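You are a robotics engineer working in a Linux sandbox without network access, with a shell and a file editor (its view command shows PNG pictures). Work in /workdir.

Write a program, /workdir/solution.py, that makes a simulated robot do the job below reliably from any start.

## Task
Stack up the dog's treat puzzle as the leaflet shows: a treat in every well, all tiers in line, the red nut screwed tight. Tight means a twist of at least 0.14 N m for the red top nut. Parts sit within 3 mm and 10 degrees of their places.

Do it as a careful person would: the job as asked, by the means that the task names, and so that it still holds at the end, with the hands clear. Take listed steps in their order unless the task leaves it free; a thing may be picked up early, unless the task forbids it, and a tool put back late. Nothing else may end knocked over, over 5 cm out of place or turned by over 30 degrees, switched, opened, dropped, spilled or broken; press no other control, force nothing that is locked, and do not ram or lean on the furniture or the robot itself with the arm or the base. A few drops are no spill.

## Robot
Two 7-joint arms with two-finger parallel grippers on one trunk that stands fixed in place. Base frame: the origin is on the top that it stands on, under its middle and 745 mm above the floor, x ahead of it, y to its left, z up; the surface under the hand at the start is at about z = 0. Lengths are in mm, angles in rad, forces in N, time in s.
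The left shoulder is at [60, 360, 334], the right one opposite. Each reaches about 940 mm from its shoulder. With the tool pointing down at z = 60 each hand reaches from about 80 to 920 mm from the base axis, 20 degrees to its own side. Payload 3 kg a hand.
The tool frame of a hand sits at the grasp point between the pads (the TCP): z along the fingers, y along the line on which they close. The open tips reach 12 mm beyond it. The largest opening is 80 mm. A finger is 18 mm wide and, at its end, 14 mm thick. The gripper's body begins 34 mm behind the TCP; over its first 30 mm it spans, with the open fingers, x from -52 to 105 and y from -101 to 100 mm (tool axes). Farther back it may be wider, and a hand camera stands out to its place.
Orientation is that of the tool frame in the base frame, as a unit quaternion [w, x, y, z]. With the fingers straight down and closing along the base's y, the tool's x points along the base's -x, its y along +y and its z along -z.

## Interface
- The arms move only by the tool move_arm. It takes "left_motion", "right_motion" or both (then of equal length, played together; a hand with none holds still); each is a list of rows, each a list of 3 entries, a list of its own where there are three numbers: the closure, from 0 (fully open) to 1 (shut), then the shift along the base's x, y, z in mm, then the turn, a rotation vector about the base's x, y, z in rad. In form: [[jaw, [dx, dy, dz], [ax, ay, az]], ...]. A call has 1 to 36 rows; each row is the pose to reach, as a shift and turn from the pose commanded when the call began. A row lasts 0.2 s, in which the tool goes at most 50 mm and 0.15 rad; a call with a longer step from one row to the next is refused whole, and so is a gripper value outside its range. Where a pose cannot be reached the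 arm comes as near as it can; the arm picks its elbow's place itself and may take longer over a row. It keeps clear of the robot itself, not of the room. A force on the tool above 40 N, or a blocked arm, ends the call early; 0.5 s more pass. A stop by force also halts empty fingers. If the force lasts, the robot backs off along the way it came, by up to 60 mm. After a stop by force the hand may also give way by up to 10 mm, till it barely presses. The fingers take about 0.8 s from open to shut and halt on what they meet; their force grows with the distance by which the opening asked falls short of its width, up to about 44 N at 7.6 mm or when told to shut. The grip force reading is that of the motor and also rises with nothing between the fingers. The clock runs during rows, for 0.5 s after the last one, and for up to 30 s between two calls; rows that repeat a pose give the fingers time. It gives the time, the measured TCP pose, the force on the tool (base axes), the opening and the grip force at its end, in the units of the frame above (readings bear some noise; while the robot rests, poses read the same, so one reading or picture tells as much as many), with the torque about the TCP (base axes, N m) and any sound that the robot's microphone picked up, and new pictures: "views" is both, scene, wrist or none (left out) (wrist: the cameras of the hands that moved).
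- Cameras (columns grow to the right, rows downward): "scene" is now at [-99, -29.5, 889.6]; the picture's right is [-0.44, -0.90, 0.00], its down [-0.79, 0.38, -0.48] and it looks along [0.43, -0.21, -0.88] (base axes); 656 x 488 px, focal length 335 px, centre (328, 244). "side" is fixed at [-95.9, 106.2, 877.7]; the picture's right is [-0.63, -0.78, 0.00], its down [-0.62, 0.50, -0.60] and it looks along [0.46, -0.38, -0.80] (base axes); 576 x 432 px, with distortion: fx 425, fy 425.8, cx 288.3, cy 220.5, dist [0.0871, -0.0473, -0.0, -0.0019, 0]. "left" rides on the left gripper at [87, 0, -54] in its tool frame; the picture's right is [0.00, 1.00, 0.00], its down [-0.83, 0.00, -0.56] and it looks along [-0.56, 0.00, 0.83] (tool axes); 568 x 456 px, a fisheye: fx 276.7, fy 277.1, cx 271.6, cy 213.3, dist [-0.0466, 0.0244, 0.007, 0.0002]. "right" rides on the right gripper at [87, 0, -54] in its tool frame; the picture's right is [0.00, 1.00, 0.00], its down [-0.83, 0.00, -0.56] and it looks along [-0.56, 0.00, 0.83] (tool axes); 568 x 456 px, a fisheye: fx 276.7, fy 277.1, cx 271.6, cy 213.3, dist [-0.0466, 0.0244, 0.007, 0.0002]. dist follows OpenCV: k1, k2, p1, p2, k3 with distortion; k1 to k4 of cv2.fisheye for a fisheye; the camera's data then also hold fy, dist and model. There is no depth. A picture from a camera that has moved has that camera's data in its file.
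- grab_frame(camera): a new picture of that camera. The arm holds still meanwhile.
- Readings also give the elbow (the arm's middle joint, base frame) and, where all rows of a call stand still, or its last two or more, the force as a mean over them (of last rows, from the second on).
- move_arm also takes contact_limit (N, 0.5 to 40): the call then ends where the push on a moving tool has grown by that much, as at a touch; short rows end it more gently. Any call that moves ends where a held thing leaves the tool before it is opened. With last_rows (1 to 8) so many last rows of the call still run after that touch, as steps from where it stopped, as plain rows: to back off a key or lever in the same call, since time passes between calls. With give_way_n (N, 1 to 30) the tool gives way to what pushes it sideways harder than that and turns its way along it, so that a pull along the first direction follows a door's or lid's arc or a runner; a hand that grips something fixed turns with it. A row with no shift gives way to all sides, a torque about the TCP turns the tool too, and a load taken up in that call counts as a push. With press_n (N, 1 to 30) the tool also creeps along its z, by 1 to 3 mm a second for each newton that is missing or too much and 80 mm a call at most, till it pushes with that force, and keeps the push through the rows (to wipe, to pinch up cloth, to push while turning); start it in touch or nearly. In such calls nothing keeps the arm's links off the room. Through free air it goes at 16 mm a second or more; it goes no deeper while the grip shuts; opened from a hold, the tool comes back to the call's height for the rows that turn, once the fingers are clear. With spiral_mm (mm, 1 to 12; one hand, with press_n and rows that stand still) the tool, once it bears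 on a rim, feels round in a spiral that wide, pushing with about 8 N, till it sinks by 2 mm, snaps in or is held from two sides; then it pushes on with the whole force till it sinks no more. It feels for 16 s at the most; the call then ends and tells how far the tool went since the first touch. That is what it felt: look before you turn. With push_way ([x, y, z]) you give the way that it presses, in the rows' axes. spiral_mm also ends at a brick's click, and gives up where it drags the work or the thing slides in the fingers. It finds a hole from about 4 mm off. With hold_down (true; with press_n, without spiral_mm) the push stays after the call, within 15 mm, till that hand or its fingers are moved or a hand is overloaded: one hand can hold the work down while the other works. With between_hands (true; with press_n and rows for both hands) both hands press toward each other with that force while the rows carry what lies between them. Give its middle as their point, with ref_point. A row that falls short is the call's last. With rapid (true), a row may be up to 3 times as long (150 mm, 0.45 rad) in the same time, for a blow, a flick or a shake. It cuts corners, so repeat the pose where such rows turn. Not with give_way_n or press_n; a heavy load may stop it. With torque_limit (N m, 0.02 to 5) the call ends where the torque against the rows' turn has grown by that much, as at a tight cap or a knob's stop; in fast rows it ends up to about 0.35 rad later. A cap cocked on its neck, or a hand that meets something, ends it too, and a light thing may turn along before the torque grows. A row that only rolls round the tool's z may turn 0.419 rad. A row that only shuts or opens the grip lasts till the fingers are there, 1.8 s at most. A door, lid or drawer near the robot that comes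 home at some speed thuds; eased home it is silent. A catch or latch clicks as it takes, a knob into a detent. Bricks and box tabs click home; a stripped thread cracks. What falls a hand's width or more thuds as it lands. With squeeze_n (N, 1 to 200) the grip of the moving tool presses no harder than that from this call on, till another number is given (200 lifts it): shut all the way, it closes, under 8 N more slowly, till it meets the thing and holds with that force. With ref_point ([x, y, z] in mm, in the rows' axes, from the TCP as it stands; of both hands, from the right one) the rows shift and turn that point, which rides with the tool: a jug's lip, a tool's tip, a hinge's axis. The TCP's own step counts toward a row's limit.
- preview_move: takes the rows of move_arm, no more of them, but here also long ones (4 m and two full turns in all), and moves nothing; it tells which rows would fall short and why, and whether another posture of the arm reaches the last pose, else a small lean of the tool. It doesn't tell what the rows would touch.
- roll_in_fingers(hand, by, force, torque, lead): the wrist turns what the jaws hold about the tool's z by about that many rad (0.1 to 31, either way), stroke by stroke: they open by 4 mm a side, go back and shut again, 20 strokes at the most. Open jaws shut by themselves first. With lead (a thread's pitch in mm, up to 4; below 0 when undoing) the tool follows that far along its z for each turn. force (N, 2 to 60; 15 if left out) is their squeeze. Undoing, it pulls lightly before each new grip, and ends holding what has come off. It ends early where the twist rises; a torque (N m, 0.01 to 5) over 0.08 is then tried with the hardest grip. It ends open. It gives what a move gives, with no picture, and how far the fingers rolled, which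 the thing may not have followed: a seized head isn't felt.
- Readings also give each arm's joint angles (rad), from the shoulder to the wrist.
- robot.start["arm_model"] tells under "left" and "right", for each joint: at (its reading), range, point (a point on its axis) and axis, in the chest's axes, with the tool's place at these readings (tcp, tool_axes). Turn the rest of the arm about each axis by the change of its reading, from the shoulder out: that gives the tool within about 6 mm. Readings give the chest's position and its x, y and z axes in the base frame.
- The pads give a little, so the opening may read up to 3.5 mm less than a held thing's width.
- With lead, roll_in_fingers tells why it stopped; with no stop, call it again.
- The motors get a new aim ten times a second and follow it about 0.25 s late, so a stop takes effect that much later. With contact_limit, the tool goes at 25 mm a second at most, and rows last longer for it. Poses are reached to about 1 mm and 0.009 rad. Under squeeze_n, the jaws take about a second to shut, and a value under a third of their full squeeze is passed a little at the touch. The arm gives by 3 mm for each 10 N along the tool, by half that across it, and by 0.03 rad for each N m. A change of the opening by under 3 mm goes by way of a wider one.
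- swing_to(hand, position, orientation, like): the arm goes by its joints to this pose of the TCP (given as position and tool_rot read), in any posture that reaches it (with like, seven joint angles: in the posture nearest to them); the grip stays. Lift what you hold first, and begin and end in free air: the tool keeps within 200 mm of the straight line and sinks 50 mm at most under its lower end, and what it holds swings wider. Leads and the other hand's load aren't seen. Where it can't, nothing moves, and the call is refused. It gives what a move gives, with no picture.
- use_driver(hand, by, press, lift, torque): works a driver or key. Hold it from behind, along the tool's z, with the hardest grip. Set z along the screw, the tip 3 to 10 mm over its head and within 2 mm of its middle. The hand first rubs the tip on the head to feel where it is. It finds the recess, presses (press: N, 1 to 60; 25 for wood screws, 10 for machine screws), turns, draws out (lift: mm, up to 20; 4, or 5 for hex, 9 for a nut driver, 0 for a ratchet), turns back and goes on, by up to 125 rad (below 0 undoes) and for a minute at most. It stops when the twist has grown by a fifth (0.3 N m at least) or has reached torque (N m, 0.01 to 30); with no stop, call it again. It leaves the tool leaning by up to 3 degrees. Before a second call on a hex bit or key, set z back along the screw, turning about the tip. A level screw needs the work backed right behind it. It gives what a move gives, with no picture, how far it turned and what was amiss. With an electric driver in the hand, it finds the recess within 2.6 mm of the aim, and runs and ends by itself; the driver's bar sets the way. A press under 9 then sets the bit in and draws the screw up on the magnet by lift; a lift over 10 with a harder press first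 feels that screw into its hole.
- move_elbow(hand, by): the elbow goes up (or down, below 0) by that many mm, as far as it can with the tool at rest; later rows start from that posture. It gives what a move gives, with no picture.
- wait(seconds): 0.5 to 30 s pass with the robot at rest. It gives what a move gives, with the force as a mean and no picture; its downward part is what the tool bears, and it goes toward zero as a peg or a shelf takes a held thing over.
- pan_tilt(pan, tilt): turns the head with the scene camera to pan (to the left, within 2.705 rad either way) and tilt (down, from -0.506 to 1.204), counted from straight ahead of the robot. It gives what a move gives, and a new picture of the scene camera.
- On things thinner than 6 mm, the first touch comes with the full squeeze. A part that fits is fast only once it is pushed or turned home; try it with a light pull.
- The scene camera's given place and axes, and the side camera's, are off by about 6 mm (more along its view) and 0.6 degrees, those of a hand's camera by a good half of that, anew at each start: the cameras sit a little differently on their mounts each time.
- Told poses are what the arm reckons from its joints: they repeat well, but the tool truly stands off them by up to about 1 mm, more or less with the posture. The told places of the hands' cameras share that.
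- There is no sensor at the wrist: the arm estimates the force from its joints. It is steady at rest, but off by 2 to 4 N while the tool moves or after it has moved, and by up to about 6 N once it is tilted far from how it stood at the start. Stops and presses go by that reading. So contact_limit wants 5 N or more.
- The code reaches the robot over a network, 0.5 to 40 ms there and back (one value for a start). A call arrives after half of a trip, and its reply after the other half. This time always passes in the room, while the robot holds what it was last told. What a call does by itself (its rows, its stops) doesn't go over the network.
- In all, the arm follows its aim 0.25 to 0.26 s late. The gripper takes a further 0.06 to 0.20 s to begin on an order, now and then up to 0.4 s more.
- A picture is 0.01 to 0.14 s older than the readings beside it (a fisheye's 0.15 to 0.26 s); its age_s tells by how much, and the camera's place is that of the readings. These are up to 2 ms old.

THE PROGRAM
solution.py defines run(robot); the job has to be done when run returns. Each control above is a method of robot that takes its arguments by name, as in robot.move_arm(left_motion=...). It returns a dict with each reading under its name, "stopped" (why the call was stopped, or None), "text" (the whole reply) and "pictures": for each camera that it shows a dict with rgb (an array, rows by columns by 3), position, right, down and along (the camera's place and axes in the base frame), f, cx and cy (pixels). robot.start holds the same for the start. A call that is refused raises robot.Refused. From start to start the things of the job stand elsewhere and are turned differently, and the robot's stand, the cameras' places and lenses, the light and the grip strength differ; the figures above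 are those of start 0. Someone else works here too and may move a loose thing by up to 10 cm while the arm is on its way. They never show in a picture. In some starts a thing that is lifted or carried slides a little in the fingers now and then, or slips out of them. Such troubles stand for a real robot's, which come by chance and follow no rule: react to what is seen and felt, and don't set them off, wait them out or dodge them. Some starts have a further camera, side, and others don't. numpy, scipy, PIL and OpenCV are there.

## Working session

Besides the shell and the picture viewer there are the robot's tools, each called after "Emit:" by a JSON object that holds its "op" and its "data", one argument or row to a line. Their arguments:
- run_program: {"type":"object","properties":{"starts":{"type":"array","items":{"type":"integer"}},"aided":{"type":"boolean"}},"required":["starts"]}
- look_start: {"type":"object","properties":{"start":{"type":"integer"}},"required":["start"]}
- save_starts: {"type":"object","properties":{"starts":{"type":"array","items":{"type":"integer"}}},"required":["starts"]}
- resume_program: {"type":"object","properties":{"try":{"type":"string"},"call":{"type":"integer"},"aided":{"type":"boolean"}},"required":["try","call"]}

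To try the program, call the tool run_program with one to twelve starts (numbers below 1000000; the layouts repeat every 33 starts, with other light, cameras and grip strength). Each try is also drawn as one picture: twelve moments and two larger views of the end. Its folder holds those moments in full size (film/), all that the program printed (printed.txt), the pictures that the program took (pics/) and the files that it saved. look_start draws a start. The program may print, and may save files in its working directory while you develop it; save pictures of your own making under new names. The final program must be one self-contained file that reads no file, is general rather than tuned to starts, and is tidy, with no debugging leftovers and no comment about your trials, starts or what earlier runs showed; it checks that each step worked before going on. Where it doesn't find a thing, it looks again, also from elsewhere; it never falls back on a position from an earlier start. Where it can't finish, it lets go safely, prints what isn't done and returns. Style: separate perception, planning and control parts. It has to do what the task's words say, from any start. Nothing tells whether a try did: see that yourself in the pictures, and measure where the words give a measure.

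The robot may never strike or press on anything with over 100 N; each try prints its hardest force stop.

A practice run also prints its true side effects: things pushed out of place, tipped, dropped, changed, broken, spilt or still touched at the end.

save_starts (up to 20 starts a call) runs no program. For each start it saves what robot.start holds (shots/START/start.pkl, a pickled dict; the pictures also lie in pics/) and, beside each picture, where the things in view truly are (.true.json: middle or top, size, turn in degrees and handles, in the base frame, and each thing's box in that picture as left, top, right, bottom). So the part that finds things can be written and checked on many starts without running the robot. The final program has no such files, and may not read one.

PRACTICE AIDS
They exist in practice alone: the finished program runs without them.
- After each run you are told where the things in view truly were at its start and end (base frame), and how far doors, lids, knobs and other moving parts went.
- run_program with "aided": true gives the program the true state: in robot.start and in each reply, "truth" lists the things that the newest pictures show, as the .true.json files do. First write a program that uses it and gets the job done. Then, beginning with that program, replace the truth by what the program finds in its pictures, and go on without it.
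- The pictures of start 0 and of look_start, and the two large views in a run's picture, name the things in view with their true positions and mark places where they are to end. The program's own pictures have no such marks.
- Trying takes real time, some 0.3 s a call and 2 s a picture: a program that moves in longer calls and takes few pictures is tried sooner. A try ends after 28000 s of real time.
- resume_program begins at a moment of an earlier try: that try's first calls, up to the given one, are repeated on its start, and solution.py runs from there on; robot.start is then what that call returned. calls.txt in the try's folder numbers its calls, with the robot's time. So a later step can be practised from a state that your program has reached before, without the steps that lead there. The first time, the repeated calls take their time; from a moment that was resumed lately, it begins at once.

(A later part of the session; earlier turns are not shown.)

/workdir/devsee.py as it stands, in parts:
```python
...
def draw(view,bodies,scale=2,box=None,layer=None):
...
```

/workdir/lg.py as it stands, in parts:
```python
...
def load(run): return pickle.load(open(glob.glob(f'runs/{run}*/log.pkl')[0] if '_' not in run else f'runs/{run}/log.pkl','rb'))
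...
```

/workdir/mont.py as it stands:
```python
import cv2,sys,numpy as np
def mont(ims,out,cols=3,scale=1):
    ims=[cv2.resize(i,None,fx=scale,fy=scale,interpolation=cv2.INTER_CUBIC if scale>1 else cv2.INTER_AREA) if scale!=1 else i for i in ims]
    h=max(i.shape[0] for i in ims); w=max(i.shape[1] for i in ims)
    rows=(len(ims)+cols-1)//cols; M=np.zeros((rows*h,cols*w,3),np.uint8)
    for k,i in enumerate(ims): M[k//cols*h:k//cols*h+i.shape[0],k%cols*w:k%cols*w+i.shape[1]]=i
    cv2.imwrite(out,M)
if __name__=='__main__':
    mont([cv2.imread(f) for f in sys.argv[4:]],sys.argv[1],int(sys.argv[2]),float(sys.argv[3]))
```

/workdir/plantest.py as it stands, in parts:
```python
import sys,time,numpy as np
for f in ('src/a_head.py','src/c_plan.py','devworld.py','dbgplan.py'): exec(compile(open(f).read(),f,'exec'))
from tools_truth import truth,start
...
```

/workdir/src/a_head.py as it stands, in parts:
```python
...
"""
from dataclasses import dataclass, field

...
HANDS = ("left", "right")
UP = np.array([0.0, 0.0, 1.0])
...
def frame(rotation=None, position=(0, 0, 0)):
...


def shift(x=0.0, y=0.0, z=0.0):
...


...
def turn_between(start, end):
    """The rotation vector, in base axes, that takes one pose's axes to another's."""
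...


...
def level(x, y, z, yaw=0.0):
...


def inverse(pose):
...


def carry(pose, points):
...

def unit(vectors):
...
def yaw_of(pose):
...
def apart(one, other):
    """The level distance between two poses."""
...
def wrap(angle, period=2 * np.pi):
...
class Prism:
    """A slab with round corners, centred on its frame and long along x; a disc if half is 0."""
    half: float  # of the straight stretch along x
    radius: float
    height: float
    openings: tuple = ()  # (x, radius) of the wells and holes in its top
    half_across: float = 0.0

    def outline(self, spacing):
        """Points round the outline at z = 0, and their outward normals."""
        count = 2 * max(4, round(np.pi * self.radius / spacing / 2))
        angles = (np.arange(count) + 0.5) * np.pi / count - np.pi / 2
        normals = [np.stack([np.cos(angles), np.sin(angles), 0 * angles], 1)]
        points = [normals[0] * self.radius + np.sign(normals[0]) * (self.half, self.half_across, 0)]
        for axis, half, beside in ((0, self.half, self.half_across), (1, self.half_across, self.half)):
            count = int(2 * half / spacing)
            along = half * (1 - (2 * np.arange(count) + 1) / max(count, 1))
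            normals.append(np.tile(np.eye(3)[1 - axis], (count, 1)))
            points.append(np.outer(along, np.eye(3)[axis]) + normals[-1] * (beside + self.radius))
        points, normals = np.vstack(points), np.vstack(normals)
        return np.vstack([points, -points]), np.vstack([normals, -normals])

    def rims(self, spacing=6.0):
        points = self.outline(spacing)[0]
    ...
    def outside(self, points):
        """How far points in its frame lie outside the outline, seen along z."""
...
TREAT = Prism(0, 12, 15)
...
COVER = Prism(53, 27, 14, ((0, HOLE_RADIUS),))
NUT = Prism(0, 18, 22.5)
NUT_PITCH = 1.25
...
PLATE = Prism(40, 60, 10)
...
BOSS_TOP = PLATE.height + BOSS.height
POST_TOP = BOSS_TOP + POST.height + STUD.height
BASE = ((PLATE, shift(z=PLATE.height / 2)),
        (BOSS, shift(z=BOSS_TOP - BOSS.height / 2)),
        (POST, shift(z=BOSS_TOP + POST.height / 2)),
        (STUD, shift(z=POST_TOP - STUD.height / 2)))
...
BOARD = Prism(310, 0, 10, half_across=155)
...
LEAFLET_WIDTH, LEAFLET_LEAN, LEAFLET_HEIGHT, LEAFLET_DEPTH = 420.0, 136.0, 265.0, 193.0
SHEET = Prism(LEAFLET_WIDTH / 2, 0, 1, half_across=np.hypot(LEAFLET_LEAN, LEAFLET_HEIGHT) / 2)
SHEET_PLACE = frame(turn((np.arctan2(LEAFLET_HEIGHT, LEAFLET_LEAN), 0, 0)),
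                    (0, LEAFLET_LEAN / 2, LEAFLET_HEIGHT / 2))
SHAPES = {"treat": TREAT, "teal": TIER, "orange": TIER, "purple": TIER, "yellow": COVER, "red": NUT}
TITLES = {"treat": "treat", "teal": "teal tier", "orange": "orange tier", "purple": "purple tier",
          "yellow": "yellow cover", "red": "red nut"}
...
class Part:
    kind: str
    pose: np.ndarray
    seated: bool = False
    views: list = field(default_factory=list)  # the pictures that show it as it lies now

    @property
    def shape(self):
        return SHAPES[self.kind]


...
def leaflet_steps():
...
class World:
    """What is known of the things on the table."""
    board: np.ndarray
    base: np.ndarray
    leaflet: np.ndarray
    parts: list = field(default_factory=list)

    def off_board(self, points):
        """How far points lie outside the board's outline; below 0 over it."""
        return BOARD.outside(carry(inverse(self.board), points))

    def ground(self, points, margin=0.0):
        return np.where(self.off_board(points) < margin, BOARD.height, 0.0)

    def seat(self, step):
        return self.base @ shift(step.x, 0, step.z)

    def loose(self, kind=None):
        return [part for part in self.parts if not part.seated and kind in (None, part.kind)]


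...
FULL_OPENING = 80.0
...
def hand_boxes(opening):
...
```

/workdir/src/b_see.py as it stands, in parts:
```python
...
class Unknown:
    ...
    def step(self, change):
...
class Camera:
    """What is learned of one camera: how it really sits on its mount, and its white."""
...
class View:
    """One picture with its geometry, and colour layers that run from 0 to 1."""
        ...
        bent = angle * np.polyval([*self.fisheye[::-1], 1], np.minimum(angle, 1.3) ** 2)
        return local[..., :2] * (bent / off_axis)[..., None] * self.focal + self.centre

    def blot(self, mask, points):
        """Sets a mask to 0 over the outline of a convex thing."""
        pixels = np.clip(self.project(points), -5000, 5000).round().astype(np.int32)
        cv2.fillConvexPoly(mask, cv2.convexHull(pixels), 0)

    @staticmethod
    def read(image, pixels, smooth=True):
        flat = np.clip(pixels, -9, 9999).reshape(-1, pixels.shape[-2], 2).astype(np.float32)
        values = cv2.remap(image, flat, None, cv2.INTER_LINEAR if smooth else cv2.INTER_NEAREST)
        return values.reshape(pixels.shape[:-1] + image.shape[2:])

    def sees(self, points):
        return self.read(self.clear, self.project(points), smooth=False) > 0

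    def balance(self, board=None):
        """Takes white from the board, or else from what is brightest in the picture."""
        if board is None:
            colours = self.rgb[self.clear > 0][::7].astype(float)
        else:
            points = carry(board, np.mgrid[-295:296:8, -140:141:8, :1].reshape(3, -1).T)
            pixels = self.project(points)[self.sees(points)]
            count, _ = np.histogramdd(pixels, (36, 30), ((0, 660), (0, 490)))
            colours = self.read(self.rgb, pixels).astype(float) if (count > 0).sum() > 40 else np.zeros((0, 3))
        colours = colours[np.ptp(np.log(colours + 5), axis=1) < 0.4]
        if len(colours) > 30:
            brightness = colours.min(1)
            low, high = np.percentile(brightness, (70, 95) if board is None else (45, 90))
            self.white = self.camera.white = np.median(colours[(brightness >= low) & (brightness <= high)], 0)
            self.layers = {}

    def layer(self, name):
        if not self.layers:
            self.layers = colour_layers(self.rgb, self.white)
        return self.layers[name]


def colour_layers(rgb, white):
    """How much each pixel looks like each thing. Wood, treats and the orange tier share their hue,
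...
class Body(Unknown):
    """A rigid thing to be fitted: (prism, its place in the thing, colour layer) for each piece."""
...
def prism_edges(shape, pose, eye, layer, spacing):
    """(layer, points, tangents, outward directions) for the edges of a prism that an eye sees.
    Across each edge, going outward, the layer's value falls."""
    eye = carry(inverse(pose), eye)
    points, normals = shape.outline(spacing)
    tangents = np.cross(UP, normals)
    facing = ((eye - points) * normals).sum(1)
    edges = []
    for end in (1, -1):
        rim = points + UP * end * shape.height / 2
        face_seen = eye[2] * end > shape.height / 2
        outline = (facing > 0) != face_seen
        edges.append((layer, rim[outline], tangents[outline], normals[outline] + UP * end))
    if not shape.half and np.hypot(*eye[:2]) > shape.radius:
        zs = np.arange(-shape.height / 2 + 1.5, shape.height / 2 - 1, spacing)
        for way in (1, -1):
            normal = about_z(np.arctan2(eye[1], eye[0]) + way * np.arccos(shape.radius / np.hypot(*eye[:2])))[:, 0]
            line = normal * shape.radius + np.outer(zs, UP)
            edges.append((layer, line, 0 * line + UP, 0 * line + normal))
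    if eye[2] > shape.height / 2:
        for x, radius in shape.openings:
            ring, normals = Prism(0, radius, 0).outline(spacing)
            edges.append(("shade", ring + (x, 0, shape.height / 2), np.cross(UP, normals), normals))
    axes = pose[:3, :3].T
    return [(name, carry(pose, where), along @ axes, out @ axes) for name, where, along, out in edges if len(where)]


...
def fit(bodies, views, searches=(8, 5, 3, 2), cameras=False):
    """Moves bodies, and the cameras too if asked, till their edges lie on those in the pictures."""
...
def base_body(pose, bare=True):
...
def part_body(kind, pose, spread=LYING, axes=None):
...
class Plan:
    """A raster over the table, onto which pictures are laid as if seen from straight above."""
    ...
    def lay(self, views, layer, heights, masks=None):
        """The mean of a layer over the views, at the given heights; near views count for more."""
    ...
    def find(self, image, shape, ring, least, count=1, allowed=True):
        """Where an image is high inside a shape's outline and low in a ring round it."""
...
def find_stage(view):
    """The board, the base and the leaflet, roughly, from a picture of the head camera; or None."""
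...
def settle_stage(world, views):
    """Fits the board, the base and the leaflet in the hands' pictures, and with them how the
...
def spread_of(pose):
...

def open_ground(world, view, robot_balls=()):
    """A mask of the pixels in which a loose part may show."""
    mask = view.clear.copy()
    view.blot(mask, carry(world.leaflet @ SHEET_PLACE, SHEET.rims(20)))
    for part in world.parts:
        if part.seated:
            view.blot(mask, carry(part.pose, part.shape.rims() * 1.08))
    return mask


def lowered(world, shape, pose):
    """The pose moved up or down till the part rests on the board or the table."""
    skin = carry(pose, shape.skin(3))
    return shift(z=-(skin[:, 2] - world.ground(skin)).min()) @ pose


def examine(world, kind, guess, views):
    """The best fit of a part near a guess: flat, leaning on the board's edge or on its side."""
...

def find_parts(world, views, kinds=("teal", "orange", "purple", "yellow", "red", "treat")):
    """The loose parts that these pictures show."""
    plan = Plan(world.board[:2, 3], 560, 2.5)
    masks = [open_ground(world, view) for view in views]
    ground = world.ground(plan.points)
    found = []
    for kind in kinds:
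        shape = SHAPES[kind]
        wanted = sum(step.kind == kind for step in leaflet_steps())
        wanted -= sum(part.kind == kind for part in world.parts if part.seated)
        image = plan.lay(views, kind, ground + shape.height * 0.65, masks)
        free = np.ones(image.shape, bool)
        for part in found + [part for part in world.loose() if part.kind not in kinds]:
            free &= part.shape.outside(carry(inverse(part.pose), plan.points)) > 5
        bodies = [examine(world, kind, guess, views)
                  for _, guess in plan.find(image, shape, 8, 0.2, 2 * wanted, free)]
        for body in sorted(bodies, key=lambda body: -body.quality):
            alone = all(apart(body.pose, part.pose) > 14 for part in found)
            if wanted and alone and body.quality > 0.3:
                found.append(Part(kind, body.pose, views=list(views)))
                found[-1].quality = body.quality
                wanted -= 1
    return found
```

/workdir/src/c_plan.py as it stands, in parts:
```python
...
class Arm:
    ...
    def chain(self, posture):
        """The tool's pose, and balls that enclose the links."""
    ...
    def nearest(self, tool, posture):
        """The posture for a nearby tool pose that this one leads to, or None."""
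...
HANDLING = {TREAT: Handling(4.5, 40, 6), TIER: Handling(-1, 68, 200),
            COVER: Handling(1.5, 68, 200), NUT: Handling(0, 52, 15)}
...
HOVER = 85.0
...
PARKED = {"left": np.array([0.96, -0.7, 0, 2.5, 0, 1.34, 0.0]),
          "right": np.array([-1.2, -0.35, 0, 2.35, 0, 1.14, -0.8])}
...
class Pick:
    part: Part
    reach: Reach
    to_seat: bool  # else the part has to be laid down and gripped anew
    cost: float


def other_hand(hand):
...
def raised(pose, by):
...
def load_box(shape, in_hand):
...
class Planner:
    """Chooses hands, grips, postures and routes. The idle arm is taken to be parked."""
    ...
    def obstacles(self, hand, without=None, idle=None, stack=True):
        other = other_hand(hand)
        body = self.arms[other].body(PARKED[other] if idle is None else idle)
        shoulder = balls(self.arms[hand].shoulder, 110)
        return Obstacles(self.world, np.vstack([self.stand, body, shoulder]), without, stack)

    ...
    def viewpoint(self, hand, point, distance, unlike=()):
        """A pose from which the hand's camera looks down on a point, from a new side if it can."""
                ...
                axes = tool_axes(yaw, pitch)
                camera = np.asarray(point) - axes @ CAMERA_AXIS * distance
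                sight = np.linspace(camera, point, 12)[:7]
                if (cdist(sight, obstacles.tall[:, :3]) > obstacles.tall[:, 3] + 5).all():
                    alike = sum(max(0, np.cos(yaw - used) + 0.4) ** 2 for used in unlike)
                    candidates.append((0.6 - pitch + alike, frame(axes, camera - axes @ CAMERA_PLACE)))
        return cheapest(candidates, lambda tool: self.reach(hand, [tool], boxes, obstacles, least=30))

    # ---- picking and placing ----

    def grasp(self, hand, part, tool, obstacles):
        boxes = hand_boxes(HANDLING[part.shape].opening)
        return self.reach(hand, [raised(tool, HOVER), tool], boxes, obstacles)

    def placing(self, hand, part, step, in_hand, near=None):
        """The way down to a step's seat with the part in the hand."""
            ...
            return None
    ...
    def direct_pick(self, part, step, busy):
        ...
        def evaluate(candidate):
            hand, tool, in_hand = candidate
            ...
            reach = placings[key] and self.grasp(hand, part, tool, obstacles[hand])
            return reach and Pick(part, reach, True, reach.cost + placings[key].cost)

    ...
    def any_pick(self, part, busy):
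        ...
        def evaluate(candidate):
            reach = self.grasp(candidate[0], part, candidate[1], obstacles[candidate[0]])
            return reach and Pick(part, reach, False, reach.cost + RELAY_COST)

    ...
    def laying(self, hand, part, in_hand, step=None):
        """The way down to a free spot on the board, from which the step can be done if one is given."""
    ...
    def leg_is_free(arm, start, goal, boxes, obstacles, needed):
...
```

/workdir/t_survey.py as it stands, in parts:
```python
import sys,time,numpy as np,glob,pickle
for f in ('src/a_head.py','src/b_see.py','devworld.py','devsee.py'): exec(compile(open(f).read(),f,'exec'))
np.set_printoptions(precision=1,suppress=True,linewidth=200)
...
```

```bash
cd /workdir && cat showlog.py | head -30; ls runs/005_start0/pics | head -40; ls runs/008_start0/pics | wc -l; ls runs/009_start0/pics; sed -n 1,60p runs/012_start0/calls.txt | cut -c1-150 | tail -22
```

```text
import pickle,sys
from mont import mont
L=pickle.load(open(sys.argv[1]+'/log.pkl','rb'))
idx=eval(sys.argv[2])
mont([L[i]['pic']['rgb'][...,::-1].copy() for i in idx],sys.argv[3],int(sys.argv[4]),float(sys.argv[5]))
000_left.json
000_left.png
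000_right.json
000_right.png
000_scene.json
000_scene.png
000_side.json
000_side.png
003_right.json
003_right.png
006_right.json
006_right.png
008_right.json
008_right.png
011_right.json
011_right.png
015_right.json
015_right.png
017_right.json
017_right.png
019_right.json
019_right.png
024_left.json
024_left.png
027_left.json
027_left.png
029_left.json
029_left.png
031_left.json
031_left.png
033_left.json
033_left.png
037_left.json
037_left.png
039_left.json
039_left.png
042_left.json
042_left.png
150
139_left.json
139_left.png
140_side.json
140_side.png
141_side.json
141_side.png
142_side.json
142_side.png
143_side.json
143_side.png
144_side.json
144_side.png
145_side.json
145_side.png
147_left.json
147_left.png
148_side.json
148_side.png
149_side.json
149_side.png
150_side.json
150_side.png
151_side.json
151_side.png
152_side.json
152_side.png
153_side.json
153_side.png
157_side.json
157_side.png
158_side.json
158_side.png
159_side.json
159_side.png
160_side.json
160_side.png
161_side.json
161_side.png
162_side.json
162_side.png
165_left.json
165_left.png
39 39.2 s move_arm
40 39.2 s grab_frame
41 39.2 s grab_frame
42 40.1 s move_arm
43 41.2 s move_arm
44 41.2 s grab_frame
45 44.1 s swing_to
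46 44.1 s grab_frame
47 45.0 s move_arm
48 45.0 s grab_frame
49 45.1 s grab_frame
50 46.2 s move_arm
51 46.2 s grab_frame
52 47.8 s move_arm
53 49.1 s move_arm
54 49.1 s grab_frame
55 49.1 s grab_frame
56 52.0 s swing_to
57 52.7 s move_arm
58 52.7 s grab_frame
59 52.7 s grab_frame
60 55.5 s move_arm
```

```bash
cd /workdir && ls runs/008_start0/pics | grep left.png | tr '\n' ' '; python3 - <<'E'
import cv2,glob
from mont import mont
F=sorted(glob.glob('runs/008_start0/pics/*left.png'))
F=F[-14:-2]
ims=[]
for f in F:
    im=cv2.imread(f)[:420]; cv2.putText(im,f[-12:-9],(3,25),0,.9,(0,0,255),2); ims.append(im)
mont(ims,'v/a.png',4,.55)
E
```

```text
000_left.png 032_left.png 035_left.png 038_left.png 043_left.png 046_left.png 056_left.png 059_left.png 062_left.png 067_left.png 070_left.png 080_left.png 082_left.png 086_left.png 090_left.png 094_left.png 102_left.png 105_left.png 108_left.png 113_left.png 116_left.png 120_left.png 128_left.png 136_left.png 
```

View /workdir/v/a.png

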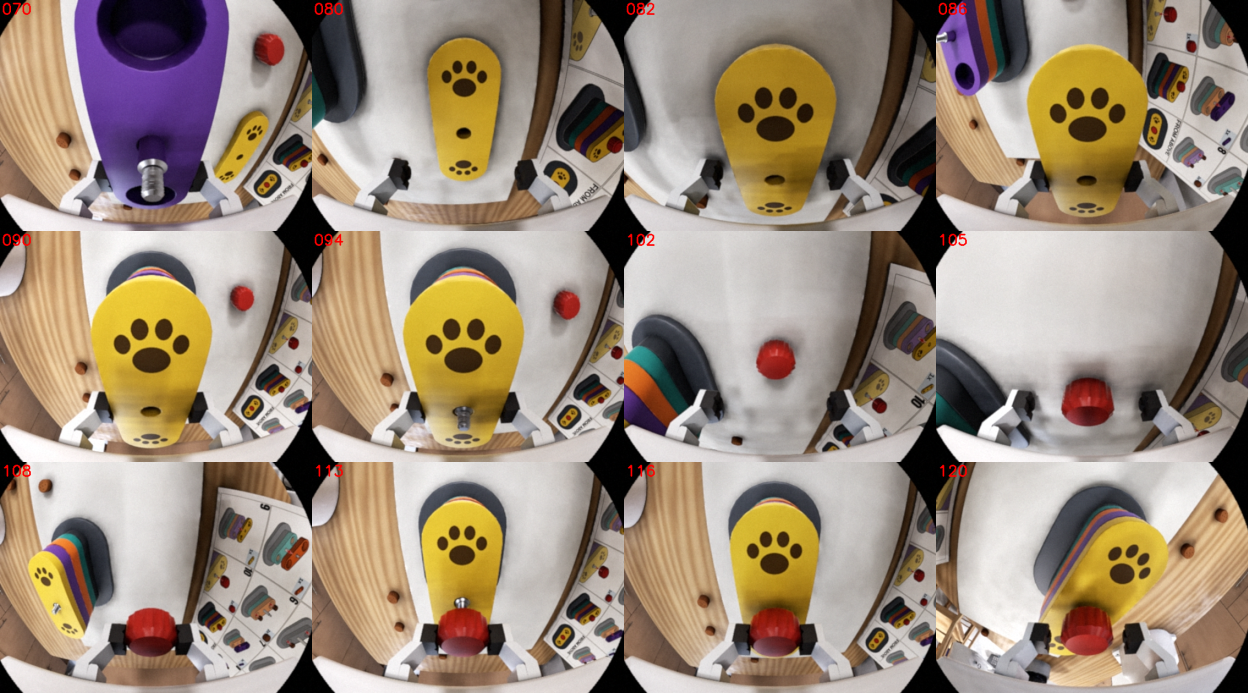

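```bash
cd /workdir && python3 - <<'E'
import cv2,glob
from mont import mont
ims=[]
for n,c in (('102',(277,232)),('105',(277,310)),('113',(277,305)),('070',(490,90))):
    im=cv2.imread(f'runs/008_start0/pics/{n}_left.png'); r=70 if n in('105','113') else 50
    ims.append(cv2.resize(im[c[1]-r:c[1]+r,c[0]-r:c[0]+r],(320,320),interpolation=cv2.INTER_CUBIC))
mont(ims,'v/a.png',4,1)
E
ls runs/009_start0/pics/14[0-3]_side.png
```

```text
runs/009_start0/pics/140_side.png
runs/009_start0/pics/141_side.png
runs/009_start0/pics/142_side.png
runs/009_start0/pics/143_side.png
```

View /workdir/v/a.png

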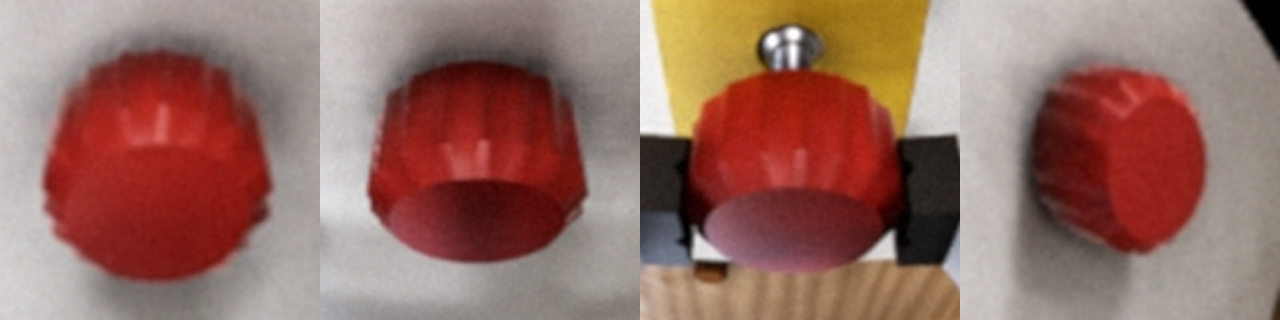

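```bash
cd /workdir && python3 - <<'E'
import re
s=open('src/a_head.py').read()
s=s.replace("""    half_across: float = 0.0

    def outline""","""    half_across: float = 0.0
    bevels: tuple = ((0, 0), (0, 0))  # (inset, height) at its foot and at its top

    def profile(self):
        \"\"\"(inset, z) of each rim, from the foot up.\"\"\"
        (foot_inset, foot), (top_inset, top) = self.bevels
        end = self.height / 2
        return [*dict.fromkeys([(foot_inset, -end), (0, foot - end), (0, end - top), (top_inset, end)])]

    def outline""")
s=s.replace("from dataclasses import","import copy\nfrom dataclasses import")
s=s.replace("""    def loose(self, kind=None):""","""    def solids(self, but=None):
        \"\"\"(prism, pose) of the base's pieces and of the parts.\"\"\"
        return ([(shape, self.base @ place) for shape, place in BASE]
                + [(part.shape, part.pose) for part in self.parts if part is not but])

    def loose(self, kind=None):""")
open('src/a_head.py','w').write(s)
s=open('src/b_see.py').read()
a=s.index("    facing = ((eye - points) * normals).sum(1)"); b=s.index("        for way in (1, -1):\n            normal = about_z")
s=s[:a]+"""    profile = shape.profile()
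    slopes = [(0, -1), *[(z1 - z0, in1 - in0) for (in0, z0), (in1, z1) in zip(profile, profile[1:])], (0, 1)]
    faces = [unit(normals * out + UP * up) for out, up in slopes]
    edges = []
    for (inset, z), below, above in zip(profile, faces, faces[1:]):
        rim = points - normals * inset + UP * z
        outline = (((eye - rim) * below).sum(1) > 0) != (((eye - rim) * above).sum(1) > 0)
        edges.append((layer, rim[outline], tangents[outline], (below + above)[outline]))
    if not shape.half and np.hypot(*eye[:2]) > shape.radius:
        foot, top = (z for inset, z in profile if not inset)
        zs = np.arange(foot + 1.5, top - 1, spacing)
"""+s[b:]
s=s.replace("            self.layers = {}\n","            self.layers.clear()\n").replace("            self.layers = colour_layers(self.rgb, self.white)","            self.layers.update(colour_layers(self.rgb, self.white))")
s=s.replace("""    @staticmethod
    def read(image""","""    def without(self, solids):
        \"\"\"A copy in which these (prism, pose) pairs are masked out.\"\"\"
        view = copy.copy(self)
        view.clear = self.clear.copy()
        for shape, pose in solids:
            self.blot(view.clear, carry(pose, shape.rims()))
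        return view

    @staticmethod
    def read(image""")
open('src/b_see.py','w').write(s)
E
cat > t_nut.py <<'E'
import sys,time,numpy as np,glob,json,itertools
for f in ('src/a_head.py','src/b_see.py','devworld.py','devsee.py'): exec(compile(open(f).read(),f,'exec'))
from mont import mont
np.set_printoptions(precision=1,suppress=True,linewidth=200)
cam=Camera()
def V(n):
    p=json.load(open(f'runs/008_start0/pics/{n}_left.json')); p['rgb']=cv2.imread(f'runs/008_start0/pics/{n}_left.png')[...,::-1]
    v=View(p,cam); 
    if cam.white is None: v.balance()
    return v
Vs=[V(n) for n in ('102','105','070','094')]
def run(sh):
    q=0;B=[]
    for v in Vs:
        b=Body([(sh,np.eye(4),'red')],level(417,-137,21.25),(30,30,4,.001,.001,.001)); fit([b],[v],(14,10,7,5,3,2,2)); q+=b.quality; B.append(b)
    return q/len(Vs),B
R=[]
for r,fi,fh,ti,th in itertools.product((17,17.5),(0,2,3.5),(1.5,3),(3,4,5),(4,5.5,7)):
    if fi==0 and fh>2: continue
    sh=Prism(0,r,22.5,bevels=((fi,fh if fi else 0),(ti,th))); q,B=run(sh); R.append((round(q,3),r,fi,fh,ti,th,[round(b.pose[2,3],1) for b in B]))
R.sort(reverse=True); print(*R[:8],sep='\n'); print(run(NUT)[0])
_,r,fi,fh,ti,th,_=R[0]; q,B=run(Prism(0,r,22.5,bevels=((fi,fh if fi else 0),(ti,th))))
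mont([draw(v,[b],3,(b.pose[:3,3],170)) for v,b in zip(Vs,B)],'v/a.png',4,.9)
E
OMP_NUM_THREADS=1 timeout 500 python3 t_nut.py
```

```text
(np.float64(0.831), 17.5, 3.5, 3, 3, 4, [np.float64(17.8), np.float64(19.6), np.float64(17.4), np.float64(17.4)])
(np.float64(0.826), 17.5, 2, 3, 4, 5.5, [np.float64(19.9), np.float64(20.3), np.float64(19.3), np.float64(19.7)])
(np.float64(0.826), 17, 3.5, 3, 3, 4, [np.float64(20.3), np.float64(20.8), np.float64(20.1), np.float64(20.3)])
(np.float64(0.825), 17.5, 3.5, 3, 4, 5.5, [np.float64(19.9), np.float64(20.7), np.float64(19.8), np.float64(19.8)])
(np.float64(0.823), 17.5, 2, 3, 3, 4, [np.float64(17.8), np.float64(19.1), np.float64(17.0), np.float64(17.3)])
(np.float64(0.823), 17, 3.5, 3, 4, 5.5, [np.float64(22.4), np.float64(21.9), np.float64(22.5), np.float64(22.8)])
(np.float64(0.819), 17.5, 3.5, 3, 3, 5.5, [np.float64(18.1), np.float64(19.6), np.float64(17.8), np.float64(17.4)])
(np.float64(0.818), 17, 2, 3, 3, 4, [np.float64(20.3), np.float64(20.1), np.float64(19.7), np.float64(20.2)])
0.5979370030563939
```

View /workdir/v/a.png

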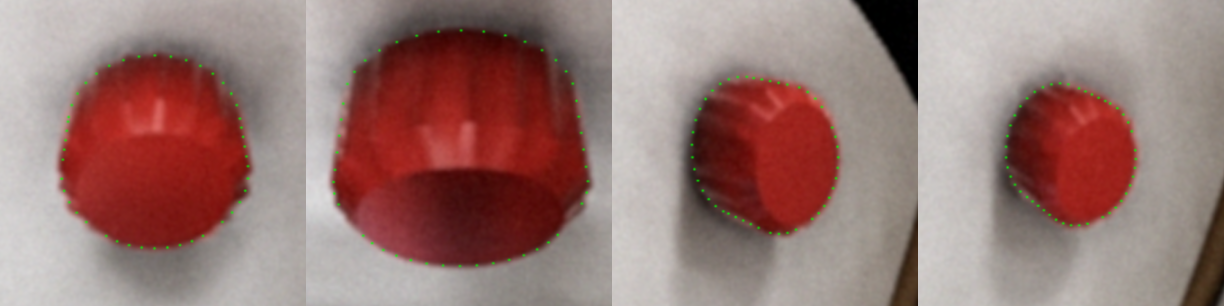

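```bash
cd /workdir && python3 - <<'E'
s=open('src/a_head.py').read()
s=s.replace("NUT = Prism(0, 18, 22.5)","NUT = Prism(0, 17.3, 22.5, bevels=((2.5, 3), (3.8, 5.2)))")
s=s.replace("""    parts: list = field(default_factory=list)

    def off_board""","""    parts: list = field(default_factory=list)

    def off_board""")
s=s.replace("""    def seat(self, step):
        return self.base @ shift(step.x, 0, step.z)
""","""    def top_slab(self):
        \"\"\"The uppermost tier or cover on the base, or None.\"\"\"
        slabs = [part for part in self.parts if part.seated and part.shape.half]
        return max(slabs, key=lambda part: part.pose[2, 3], default=None)

    def seat(self, step):
        slab = self.top_slab()
        twist = wrap(yaw_of(slab.pose) - yaw_of(self.base), np.pi) if slab and step.x else 0.0
        return self.base @ level(0, 0, step.z, twist) @ shift(step.x)

    def move_base(self, pose):
        for part in self.parts:
            if part.seated:
                part.pose = pose @ inverse(self.base) @ part.pose
        self.base = pose
""")
s=s.replace("""    seated: bool = False
    views""","""    seated: bool = False
    views""")
open('src/a_head.py','w').write(s)

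s=open('src/b_see.py').read()
a=s.index("def open_ground"); b=s.index("def lowered")
s=s[:a]+'''def open_ground(world, view):
    """A mask of the pixels in which a loose part may show."""
    strip = Prism(LEAFLET_WIDTH / 14, 0, 1, half_across=SHEET.half_across)
    sheet = [(strip, world.leaflet @ SHEET_PLACE @ shift(k * LEAFLET_WIDTH / 7)) for k in range(-3, 4)]
    return view.without(sheet + [(part.shape, part.pose) for part in world.parts if part.seated]).clear


'''+s[b:]
a=s.index("def find_parts")
s=s[:a]+'''def lacking(world, kind):
    return sum(step.kind == kind for step in leaflet_steps()) - sum(part.kind == kind for part in world.parts)


def find_parts(world, views):
    """Loose parts that these pictures show and that the world still lacks."""
    plan = Plan(world.board[:2, 3], 560, 2.5)
    masks = [open_ground(world, view) for view in views]
    ground = world.ground(plan.points)
    found = []
    for kind in ("teal", "orange", "purple", "yellow", "red", "treat"):
        shape, wanted = SHAPES[kind], lacking(world, kind)
        if wanted <= 0:
            continue
        image = plan.lay(views, kind, ground + shape.height * 0.65, masks)
        free = np.ones(image.shape, bool)
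        for part in found + world.parts:
            free &= part.shape.outside(carry(inverse(part.pose), plan.points)) > 5
        sights = [view.without(world.solids() + [(part.shape, part.pose) for part in found]) for view in views]
        bodies = [examine(world, kind, guess, best_views(sights, guess))
                  for _, guess in plan.find(image, shape, 8, 0.2, 2 * wanted, free)]
        for body in sorted(bodies, key=lambda body: -body.quality):
            alone = all(apart(body.pose, part.pose) > 14 for part in found + world.loose())
            if wanted and alone and body.quality > 0.3:
                found.append(Part(kind, body.pose, views=best_views(sights, body.pose)))
                wanted -= 1
    return found


def best_views(views, pose, count=4):
    """The nearest views that show a place."""
    around = pose[:3, 3] + np.array([(0, 0, 10), (9, 0, 10), (-9, 0, 10), (0, 9, 10), (0, -9, 10)])
    showing = [view for view in views if view.sees(around).mean() > 0.5]
    return sorted(showing, key=lambda view: np.linalg.norm(view.pose[:3, 3] - pose[:3, 3]))[:count]


# ---- following things while the job goes on ----

def follow_parts(world, view, target=None):
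    """Refits the loose parts near the camera, and looks for those that are not where they were.
    A target that is not found any more is struck off."""
    missing = []
    for part in world.loose():
        if part is not target and np.linalg.norm(part.pose[:3, 3] - view.pose[:3, 3]) > 300:
            continue
        sight = view.without(world.solids(but=part))
        body = part_body(part.kind, part.pose, spread_of(part.pose))
        fit([body], [sight], (12, 8, 5, 3, 2))
        if body.seen < 0.4 and part is not target:
            continue
        if body.quality < 0.25:
            missing.append(part)
            continue
        part.views = [sight] + part.views[:2] * int(apart(body.pose, part.pose) < 5)
        if part is target:
            body = examine(world, part.kind, body.pose, part.views)
        else:
            fit([body], part.views, (3, 2))
        part.pose = body.pose
    if missing:
        world.parts = [part for part in world.parts if part not in missing]
        world.parts += find_parts(world, [view])
        for part in missing:
            if part is not target and lacking(world, part.kind) > (target in missing and part.kind == target.kind):
                world.parts.append(part)


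def follow_stack(world, view):
    """Refits the base from its plate and from the top of the stack. Returns whether it was seen."""
    slab = world.top_slab()
    shape, layer = (slab.shape, slab.kind) if slab else (PLATE, "dark")
    for searches in ((6, 4, 3, 2, 2), (14, 10, 6, 4, 3, 2, 2)):
        post = world.solids()[2:4]
        base = base_body(world.base, bare=slab is None)
        base.views = [view.without(post + [solid for solid in world.solids()[4:] if solid[0].half])]
        top = base
        if slab:
            top = part_body(slab.kind, slab.pose)
            top.views = [view.without(post)]
        fit([*{base, top}], [], searches)
        if top.quality > 0.3 and top.seen > 0.2:
            yaw = yaw_of(base.pose if base.quality > 0.3 and base.seen > 0.25 else world.base)
            world.move_base(level(*top.pose[:2, 3], world.base[2, 3], yaw))
            if slab:
                slab.pose = top.pose
            return True
        plan = Plan(world.base[:2, 3], 260, 2.5)
        height = slab.pose[2, 3] + shape.height / 2 if slab else BOARD.height + 15
        found = plan.find(plan.lay([view], layer, height), shape, 10, 0.35)
        if not found:
            break
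        yaw = yaw_of(world.base) + wrap(yaw_of(found[0][1]) - yaw_of(world.base), np.pi)
        world.move_base(level(*found[0][1][:2, 3], world.base[2, 3], yaw))
    return False


def fit_held(part, view, in_hand):
    """How a part really sits between the fingers, or None if the picture does not tell."""
    spread = (6, 0.3, 3, 0.005, 0.1, 0.005)
    body = part_body(part.kind, view.tool @ in_hand, spread, view.tool[:3, :3])
    fit([body], [view], (25, 16, 10, 6, 4, 3, 2))
    return inverse(view.tool) @ body.pose if body.quality > 0.3 else None


def fit_treat_in_well(world, view, seat):
    """The pose of the treat that lies in a well, or None."""
    body = Body([(TREAT, np.eye(4), "light")], seat, (4, 4, 0.1, 0.001, 0.001, 0.001))
    fit([body], [view], (7, 5, 3, 2))
    return body.pose if body.quality > 0.3 else None
'''
open('src/b_see.py','w').write(s)

s=open('src/c_plan.py').read()
s=s.replace("""        body = self.arms[other].body(PARKED[other] if idle is None else idle)
""","""        body = self.arms[other].body(PARKED[other] if idle is None else idle) + (0, 0, 0, 22)
""")
s=s.replace("""    # ---- picking and placing ----
""","""    def lookout(self, reach, part):
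        \"\"\"A posture beside the top of a way down, from which a held slab does not hide the stack.\"\"\"
        hand, top = reach.hand, reach.poses[0]
        obstacles, boxes = self.obstacles(hand, part), hand_boxes(2 * part.shape.radius + 10)
        found = []
        for aside in (85, -85):
            tool = raised(top @ shift(y=aside), 10)
            posture = self.arms[hand].nearest(tool, reach.posture)
            if posture is not None and self.leg_is_free(self.arms[hand], posture, reach.posture, boxes, obstacles, 10):
                found.append(posture)
        return min(found, key=self.arms[hand].strain, default=reach.posture)

    # ---- picking and placing ----
""")
s=s.replace("""    reach: Reach
    to_seat: bool""","""    reach: Reach
    in_hand: np.ndarray  # the part's pose in the tool's frame, once the fingers have closed
    to_seat: bool""")
s=s.replace("Pick(part, reach, True,","Pick(part, reach, in_hand, True,").replace("Pick(part, reach, False,","Pick(part, reach, candidate[2], False,")
s=s.replace("""    def grasp(self, hand, part, tool, obstacles):
        boxes = hand_boxes(HANDLING[part.shape].opening)
        return self.reach(hand, [raised(tool, HOVER), tool], boxes, obstacles)
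""","""    def grasp(self, hand, part, tool, obstacles, least=3.0):
        boxes = hand_boxes(HANDLING[part.shape].opening)
        return self.reach(hand, [raised(tool, HOVER), tool], boxes, obstacles, least)

    def regrasp(self, pick, before):
        \"\"\"The same grip on a part whose pose was thought to be another, or None if it no longer suits.\"\"\"
        part, tool = pick.part, pick.reach.poses[-1]
        axis_moved = np.arccos(min(1.0, abs(before[:3, 2] @ part.pose[:3, 2])))
        if apart(before, part.pose) > 25 or axis_moved > (0.08 if part.shape.half else 0.2):
            return None
        if part.shape.half:
            tool = part.pose @ inverse(before) @ tool
        else:
            tool = shift(*(part.pose - before)[:3, 3]) @ tool
        return self.grasp(pick.reach.hand, part, tool, self.obstacles(pick.reach.hand, part), least=1.5)
""")
open('src/c_plan.py','w').write(s)
E
cat > src/d_control.py <<'E'


# ======================================================================================
# Control
# ======================================================================================

class Setback(Exception):
    """A step went wrong in a way that another try may mend."""


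class Hands:
    """The robot's controls and readings, in terms of poses."""
    ROW_TIME = 0.2

    def __init__(self, robot):
        self.robot, self.readings = robot, dict(robot.start)
        self.cameras = {name: Camera() for name in ("scene", *HANDS)}
        self.jaws = dict.fromkeys(HANDS, 0.0)

    def call(self, control, **arguments):
        reply = getattr(self.robot, control)(**arguments)
        self.readings.update(reply)
        return reply

    def tool(self, hand):
        w, x, y, z = self.readings[f"{hand}_tool_rot"]
        return frame(Rotation.from_quat((x, y, z, w)).as_matrix(), self.readings[f"{hand}_position"])

    def posture(self, hand):
        return np.array(self.readings[f"{hand}_joint angles"])

    def opening(self, hand):
        return self.readings[f"{hand}_opening"]

    def play(self, hand, steps, **options):
        """Plays rows of (shift, turn). Returns whether they ran to their end."""
        rows = [[self.jaws[hand], list(map(float, way)), list(map(float, turning))] for way, turning in steps]
        return not self.call("move_arm", **{f"{hand}_motion": rows}, **options)["stopped"]

    def move(self, hand, goal, speed=120.0, **options):
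        """Goes straight to a pose. Returns whether it got there."""
        start = self.tool(hand)
        way, turning = (goal - start)[:3, 3], turn_between(start, goal)
        count = int(min(max(np.linalg.norm(way) / (speed * self.ROW_TIME), np.linalg.norm(turning) / 0.12), 35)) + 1
        self.play(hand, [(way * k / count, turning * k / count) for k in range(1, count + 1)], **options)
        return np.linalg.norm((goal - self.tool(hand))[:3, 3]) < 3.5

    def stand(self, hand, rows=1, **options):
        return self.play(hand, [(np.zeros(3), np.zeros(3))] * rows, **options)

    def open(self, hand, opening):
        self.jaws[hand] = float(max(0.0, 1 - opening / FULL_OPENING))
        self.stand(hand)

    def shut(self, hand, squeeze):
        self.jaws[hand] = 1.0
        self.stand(hand, 2, squeeze_n=squeeze)

    def swing(self, hand, tool, posture):
        x, y, z, w = Rotation.from_matrix(tool[:3, :3]).as_quat().tolist()
        reply = self.call("swing_to", hand=hand, position=tool[:3, 3].tolist(), orientation=[w, x, y, z],
                          like=posture.tolist())
        return not reply["stopped"]

    def picture(self, hand):
        self.call("wait", seconds=0.5)
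        picture = self.call("grab_frame", camera=hand)["pictures"][hand]
        return View(picture, self.cameras[hand], self.tool(hand), self.opening(hand))

    def head_pictures(self):
        """The head camera's first picture, then others from a sweep of the head."""
        yield View(self.robot.start["pictures"]["scene"], self.cameras["scene"])
        for pan, tilt in ((-0.5, 1.0), (0.0, 1.0), (-1.0, 1.0), (0.5, 1.0), (1.0, 1.0)):
            yield View(self.call("pan_tilt", pan=pan, tilt=tilt)["pictures"]["scene"], self.cameras["scene"])


@dataclass
class Load:
    hand: str
    part: Part
    in_hand: np.ndarray


class Job:
    """Works through the leaflet, and checks each step before the next."""
    TRIES = 12
    TOUCH = 9.0  # N
    TIGHT = 0.22  # N m
    OVERVIEWS = {"right": ((230, -20), (110, -170), (40, 0)), "left": ((-40, -120), (-10, 20), (-230, -20))}

    def __init__(self, robot):
        self.hands = Hands(robot)
        self.world = self.planner = self.load = None
        self.busy = "left"
        self.steps = leaflet_steps()

    def work(self):
        self.survey()
        while self.steps:
            self.persist(self.do_step, self.steps[0])
            self.steps.pop(0)

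    def persist(self, action, *arguments):
        for tries_left in reversed(range(self.TRIES)):
            try:
                if action(*arguments):
                    return
            except (Setback, self.hands.robot.Refused) as setback:
                if not tries_left:
                    raise Setback(setback) from None
                print(f"Trying again: {setback}")
        raise Setback("no try succeeded")

    def finish(self):
        """Lays down what is still held, takes the hands away, and tells what is left to do."""
        for action in (self.lay_down, *[lambda hand=hand: self.park(hand) for hand in HANDS]):
            try:
                if self.planner:
                    action()
            except (Setback, self.hands.robot.Refused) as setback:
                print(f"While clearing up: {setback}")
        if self.steps:
            print("Not done:", ", ".join(TITLES[step.kind] for step in self.steps))
        else:
            print("The puzzle is stacked and its nut is tight.")

    # ---- getting about ----

    def park(self, hand):
        if np.abs(self.hands.posture(hand) - PARKED[hand]).max() > 0.25:
            self.swing(hand, PARKED[hand])

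    def travel(self, hand, posture):
        self.park(other_hand(hand))
        self.busy = hand
        self.swing(hand, posture)

    def swing(self, hand, goal):
        hands, arm = self.hands, self.planner.arms[hand]
        load = self.load if self.load and self.load.hand == hand else None
        boxes = hand_boxes(hands.opening(hand))
        if load:
            boxes = np.vstack([boxes, load_box(load.part.shape, load.in_hand)])
        obstacles = self.planner.obstacles(hand, idle=hands.posture(other_hand(hand)))
        refused = []
        for _ in range(4):
            route = self.planner.route(hand, hands.posture(hand), goal, boxes, obstacles, refused)
            if route is None:
                break
            try:
                for posture in route:
                    free = hands.swing(hand, arm.chain(posture)[0], posture)
                    if load:
                        self.check_hold()
                    if not free:
                        raise Setback("the arm met something on its way")
                return
            except hands.robot.Refused:
                refused.append(posture)
        self.planner.banned.append((hand, arm.chain(goal)[0]))
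        raise Setback(f"the {hand} arm finds no way to its goal")

    def rise(self, hand, top):
        """Goes back to the top of a way down."""
        self.hands.move(hand, top)

    # ---- looking ----

    def look_at(self, hand, point, distance, sides, pitches=(34, 17, 0)):
        """A picture of a point from another side than those used so far; a list of one view or none."""
        for _ in range(3):
            reach = self.planner.viewpoint(hand, point, distance, sides, pitches)
            if reach is None:
                break
            try:
                self.travel(hand, reach.posture)
            except Setback:
                continue
            sides.append(yaw_of(reach.poses[0]) + np.pi)
            return [self.hands.picture(hand)]
        return []

    def overviews(self, hand):
        sides = []
        return [view for x, y in self.OVERVIEWS[hand]
                for view in self.look_at(hand, carry(self.world.board, (x, y, 0)), 310, sides)]

    def survey(self):
        for head_view in self.hands.head_pictures():
            self.world = find_stage(head_view)
            if self.world is None:
                continue
            self.planner = Planner(self.hands.robot.start, self.world)
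            views = []
            for hand in self.OVERVIEWS:
                views += self.overviews(hand)
                sides = []
                for _ in range(2):
                    views += self.look_at(hand, self.world.base[:3, 3] + UP * BOSS_TOP, 215, sides, (0,))
            if settle_stage(self.world, views):
                self.world.parts = find_parts(self.world, views)
                return
        raise Setback("the board with the puzzle's base was not found")

    def search(self, kind):
        """Looks over the table, place by place, till a part of this kind turns up."""
        world = self.world
        spots = [carry(world.board, (x, y, 0)) for x in (-300, -100, 100, 300) for y in (-170, 60)]
        start = self.hands.tool(self.busy)[:3, 3]
        sides = []
        for spot in sorted(spots, key=lambda spot: np.linalg.norm(spot - start)) * 2:
            for hand in (self.busy, other_hand(self.busy)):
                views = self.look_at(hand, spot, 260, sides[-2:])
                if views:
                    sides.append(yaw_of(views[0].tool) + np.pi)
                    follow_stack(world, views[0])
                    follow_parts(world, views[0])
                    world.parts += find_parts(world, views)
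                    break
            if world.loose(kind):
                return
        raise Setback(f"no {TITLES[kind]} is to be seen")

    # ---- picking ----

    def do_step(self, step):
        """One move toward a step. Returns whether the step is done."""
        if self.load is None:
            if not self.world.loose(step.kind):
                self.search(step.kind)
            pick = self.planner.pick(self.world.loose(step.kind), step, self.busy)
            if pick is None:
                raise Setback(f"the {TITLES[step.kind]} cannot be gripped where it lies")
            if not self.take(pick):
                return False
            if not pick.to_seat:
                self.lay_down(step)
                return False
        return self.seat(step)

    def take(self, pick):
        """Grips a part and lifts it. Returns False if a close look calls for another plan."""
        hands, part, hand = self.hands, pick.part, pick.reach.hand
        handling = HANDLING[part.shape]
        self.travel(hand, pick.reach.posture)
        hands.open(hand, handling.opening)
        for height in (24.0, 0.0):
            before, top = part.pose, pick.reach.poses[0]
            follow_parts(self.world, hands.picture(hand), part)
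            reach = self.planner.regrasp(pick, before) if part in self.world.parts else None
            if reach is None:
                self.rise(hand, top)
                return False
            pick.reach = reach
            options = {} if height else {"contact_limit": self.TOUCH}
            if not hands.move(hand, raised(reach.poses[-1], height), **options):
                self.rise(hand, top)
                self.planner.banned.append((hand, reach.poses[-1]))
                raise Setback(f"the hand could not get down to the {TITLES[part.kind]}")
        hands.shut(hand, handling.squeeze)
        in_hand = pick.in_hand.copy()
        in_hand[[0, 2], 3] = (inverse(hands.tool(hand)) @ part.pose)[[0, 2], 3]
        self.world.parts.remove(part)
        self.load = Load(hand, part, in_hand)
        if not self.holds():
            hands.open(hand, handling.opening)
        self.rise(hand, pick.reach.poses[0])
        self.check_hold()
        return True

    def holds(self):
        width = 2 * self.load.part.shape.radius
        return -4.5 < self.hands.opening(self.load.hand) - width < 2.5

    def check_hold(self):
        if not self.holds():
            title, self.load = TITLES[self.load.part.kind], None
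            raise Setback(f"the {title} is not between the fingers")

    def look_with_load(self):
        """Refits the load and the stack from a new picture. Returns whether the stack was seen."""
        load = self.load
        view = self.hands.picture(load.hand)
        self.check_hold()
        in_hand = fit_held(load.part, view, load.in_hand)
        if in_hand is not None:
            load.in_hand = in_hand
        return view.without([(load.part.shape, view.tool @ load.in_hand)])

    def let_go(self, pose, seated):
        load, self.load = self.load, None
        self.hands.open(load.hand, 2 * load.part.shape.radius + 10)
        load.part.pose, load.part.seated, load.part.views = pose, seated, []
        self.world.parts.append(load.part)

    def lay_down(self, step=None):
        """Puts the load on a free spot of the board, from which a step can be done if one is given."""
        if self.load is None:
            return
        hands, load, hand = self.hands, self.load, self.load.hand
        self.look_with_load()
        reach = self.planner.laying(hand, load.part, load.in_hand, step)
        reach = reach or self.planner.laying(hand, load.part, load.in_hand)
        if reach is None:
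            raise Setback(f"there is no room to lay down the {TITLES[load.part.kind]}")
        self.travel(hand, reach.posture)
        follow_parts(self.world, self.look_with_load())
        hands.move(hand, raised(reach.poses[-1], 10))
        hands.move(hand, reach.poses[-1], contact_limit=6)
        self.check_hold()
        held = hands.tool(hand) @ load.in_hand
        self.let_go(level(*held[:2, 3], BOARD.height + load.part.shape.height / 2, yaw_of(held)), False)
        self.rise(hand, reach.poses[0])

    # ---- placing ----

    def way_to_seat(self, step, near=None):
        load = self.load
        reach = self.planner.placing(load.hand, load.part, step, load.in_hand, near)
        if reach is None:
            title = TITLES[step.kind]
            if near is not None:
                self.rise(load.hand, level_with(near, self.world.base[2, 3] + POST_TOP + 45))
            self.lay_down(step)
            raise Setback(f"the {title} needs another grip")
        return reach

    def seat(self, step):
        """Brings the load to its place on the stack. Returns whether it is there."""
        hands, world, load, hand = self.hands, self.world, self.load, self.load.hand
        reach = self.way_to_seat(step)
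        self.travel(hand, self.planner.lookout(reach, load.part) if load.part.shape.half else reach.posture)
        before = world.base
        if not follow_stack(world, self.look_with_load()):
            raise Setback("the stack is not to be seen")
        if apart(before, world.base) > 15:
            return False
        reach = self.way_to_seat(step, near=reach.poses[0])
        if load.part.shape is TREAT:
            return self.fill_well(step, reach)
        hands.move(hand, reach.poses[0])
        return self.screw_on(step, reach) if load.part.shape is NUT else self.thread_on(step, reach)

    def fill_well(self, step, reach):
        hands, world, part, hand = self.hands, self.world, self.load.part, self.load.hand
        top = reach.poses[0]
        hands.move(hand, raised(reach.poses[-1], 16))
        follow_stack(world, self.look_with_load())
        tool = self.way_to_seat(step, near=reach.poses[-1]).poses[-1]
        hands.move(hand, raised(tool, 10))
        if not hands.move(hand, tool, contact_limit=7):
            self.rise(hand, top)
            raise Setback("the treat did not go into its well")
        self.check_hold()
        self.let_go(world.seat(step), True)
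        self.rise(hand, raised(tool, HOVER))
        view = hands.picture(hand)
        follow_stack(world, view)
        fit_treat_in_well(world, view, world.seat(step))
        return True

    def thread_on(self, step, reach):
        """Slides a tier or the cover down the post."""
        hands, world, part, hand = self.hands, self.world, self.load.part, self.load.hand
        top, tool = reach.poses
        for _ in range(4):
            here = hands.tool(hand)
            hands.move(hand, level_with(here, tool[2, 3] - 1.5), contact_limit=14)
            self.check_hold()
            if hands.tool(hand)[2, 3] < tool[2, 3] + 2.5:
                break
            hands.stand(hand, 3, press_n=8, spiral_mm=5)
        else:
            self.rise(hand, level_with(hands.tool(hand), top[2, 3]))
            raise Setback(f"the {TITLES[part.kind]} did not slide down the post")
        self.let_go(world.seat(step), True)
        self.rise(hand, level_with(hands.tool(hand), top[2, 3] + 20))
        follow_stack(world, hands.picture(hand))
        return True

    def screw_on(self, step, reach):
        hands, world, hand = self.hands, self.world, self.load.hand
        top, tool = reach.poses
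        hands.move(hand, raised(tool, 6), contact_limit=7)
        self.check_hold()
        for _ in range(4):
            reply = hands.call("roll_in_fingers", hand=hand, by=25.0, force=15, torque=self.TIGHT, lead=NUT_PITCH)
            if reply["stopped"]:
                break
        self.let_go(world.seat(step), True)
        self.rise(hand, raised(hands.tool(hand), 70))
        follow_stack(world, hands.picture(hand))
        return True


def run(robot):
    job = Job(robot)
    try:
        job.work()
    except (Setback, robot.Refused) as setback:
        print(f"Giving up: {setback}")
    job.finish()
E
grep -n "roll_in" runs/010_start0/solution.py runs/009_start0/solution.py | head -5; grep -n "def grip" -A8 runs/012_start0/solution.py
```

```text
runs/010_start0/solution.py:89:        r.s=robot.roll_in_fingers(hand=h,by=7 if tq<.1 else 1,force=15,torque=tq,lead=1.25)
runs/009_start0/solution.py:89:        r.s=robot.roll_in_fingers(hand=h,by=14,force=15,torque=0.2,lead=1.25); print(r.s['text']); r.snap(h,'rolled')
27:    def grip(s,h,jaw,**k):
28-        s.jaw[h]=jaw
29-        s.s=s.r.move_arm(**{h+'_motion':[[jaw,[0,0,0],[0,0,0]]]},**k)
30-        print(h,'grip',jaw,s.s[h+'_opening'],s.s[h+'_gripper_force'],s.s[h+'_wrist_force'],s.s['stopped'],'t',s.s['clock'])
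31-    def snap(s,c,tag=''):
32-        o=s.r.grab_frame(camera=c)
33-        s.log.append(dict(tag=tag,cam=c,pic=o['pictures'][c],state={k:v for k,v in s.s.items() if k not in('pictures',)},truth=o.get('truth')))
34-        pickle.dump(s.log,open('log.pkl','wb'))
35-        return o
```

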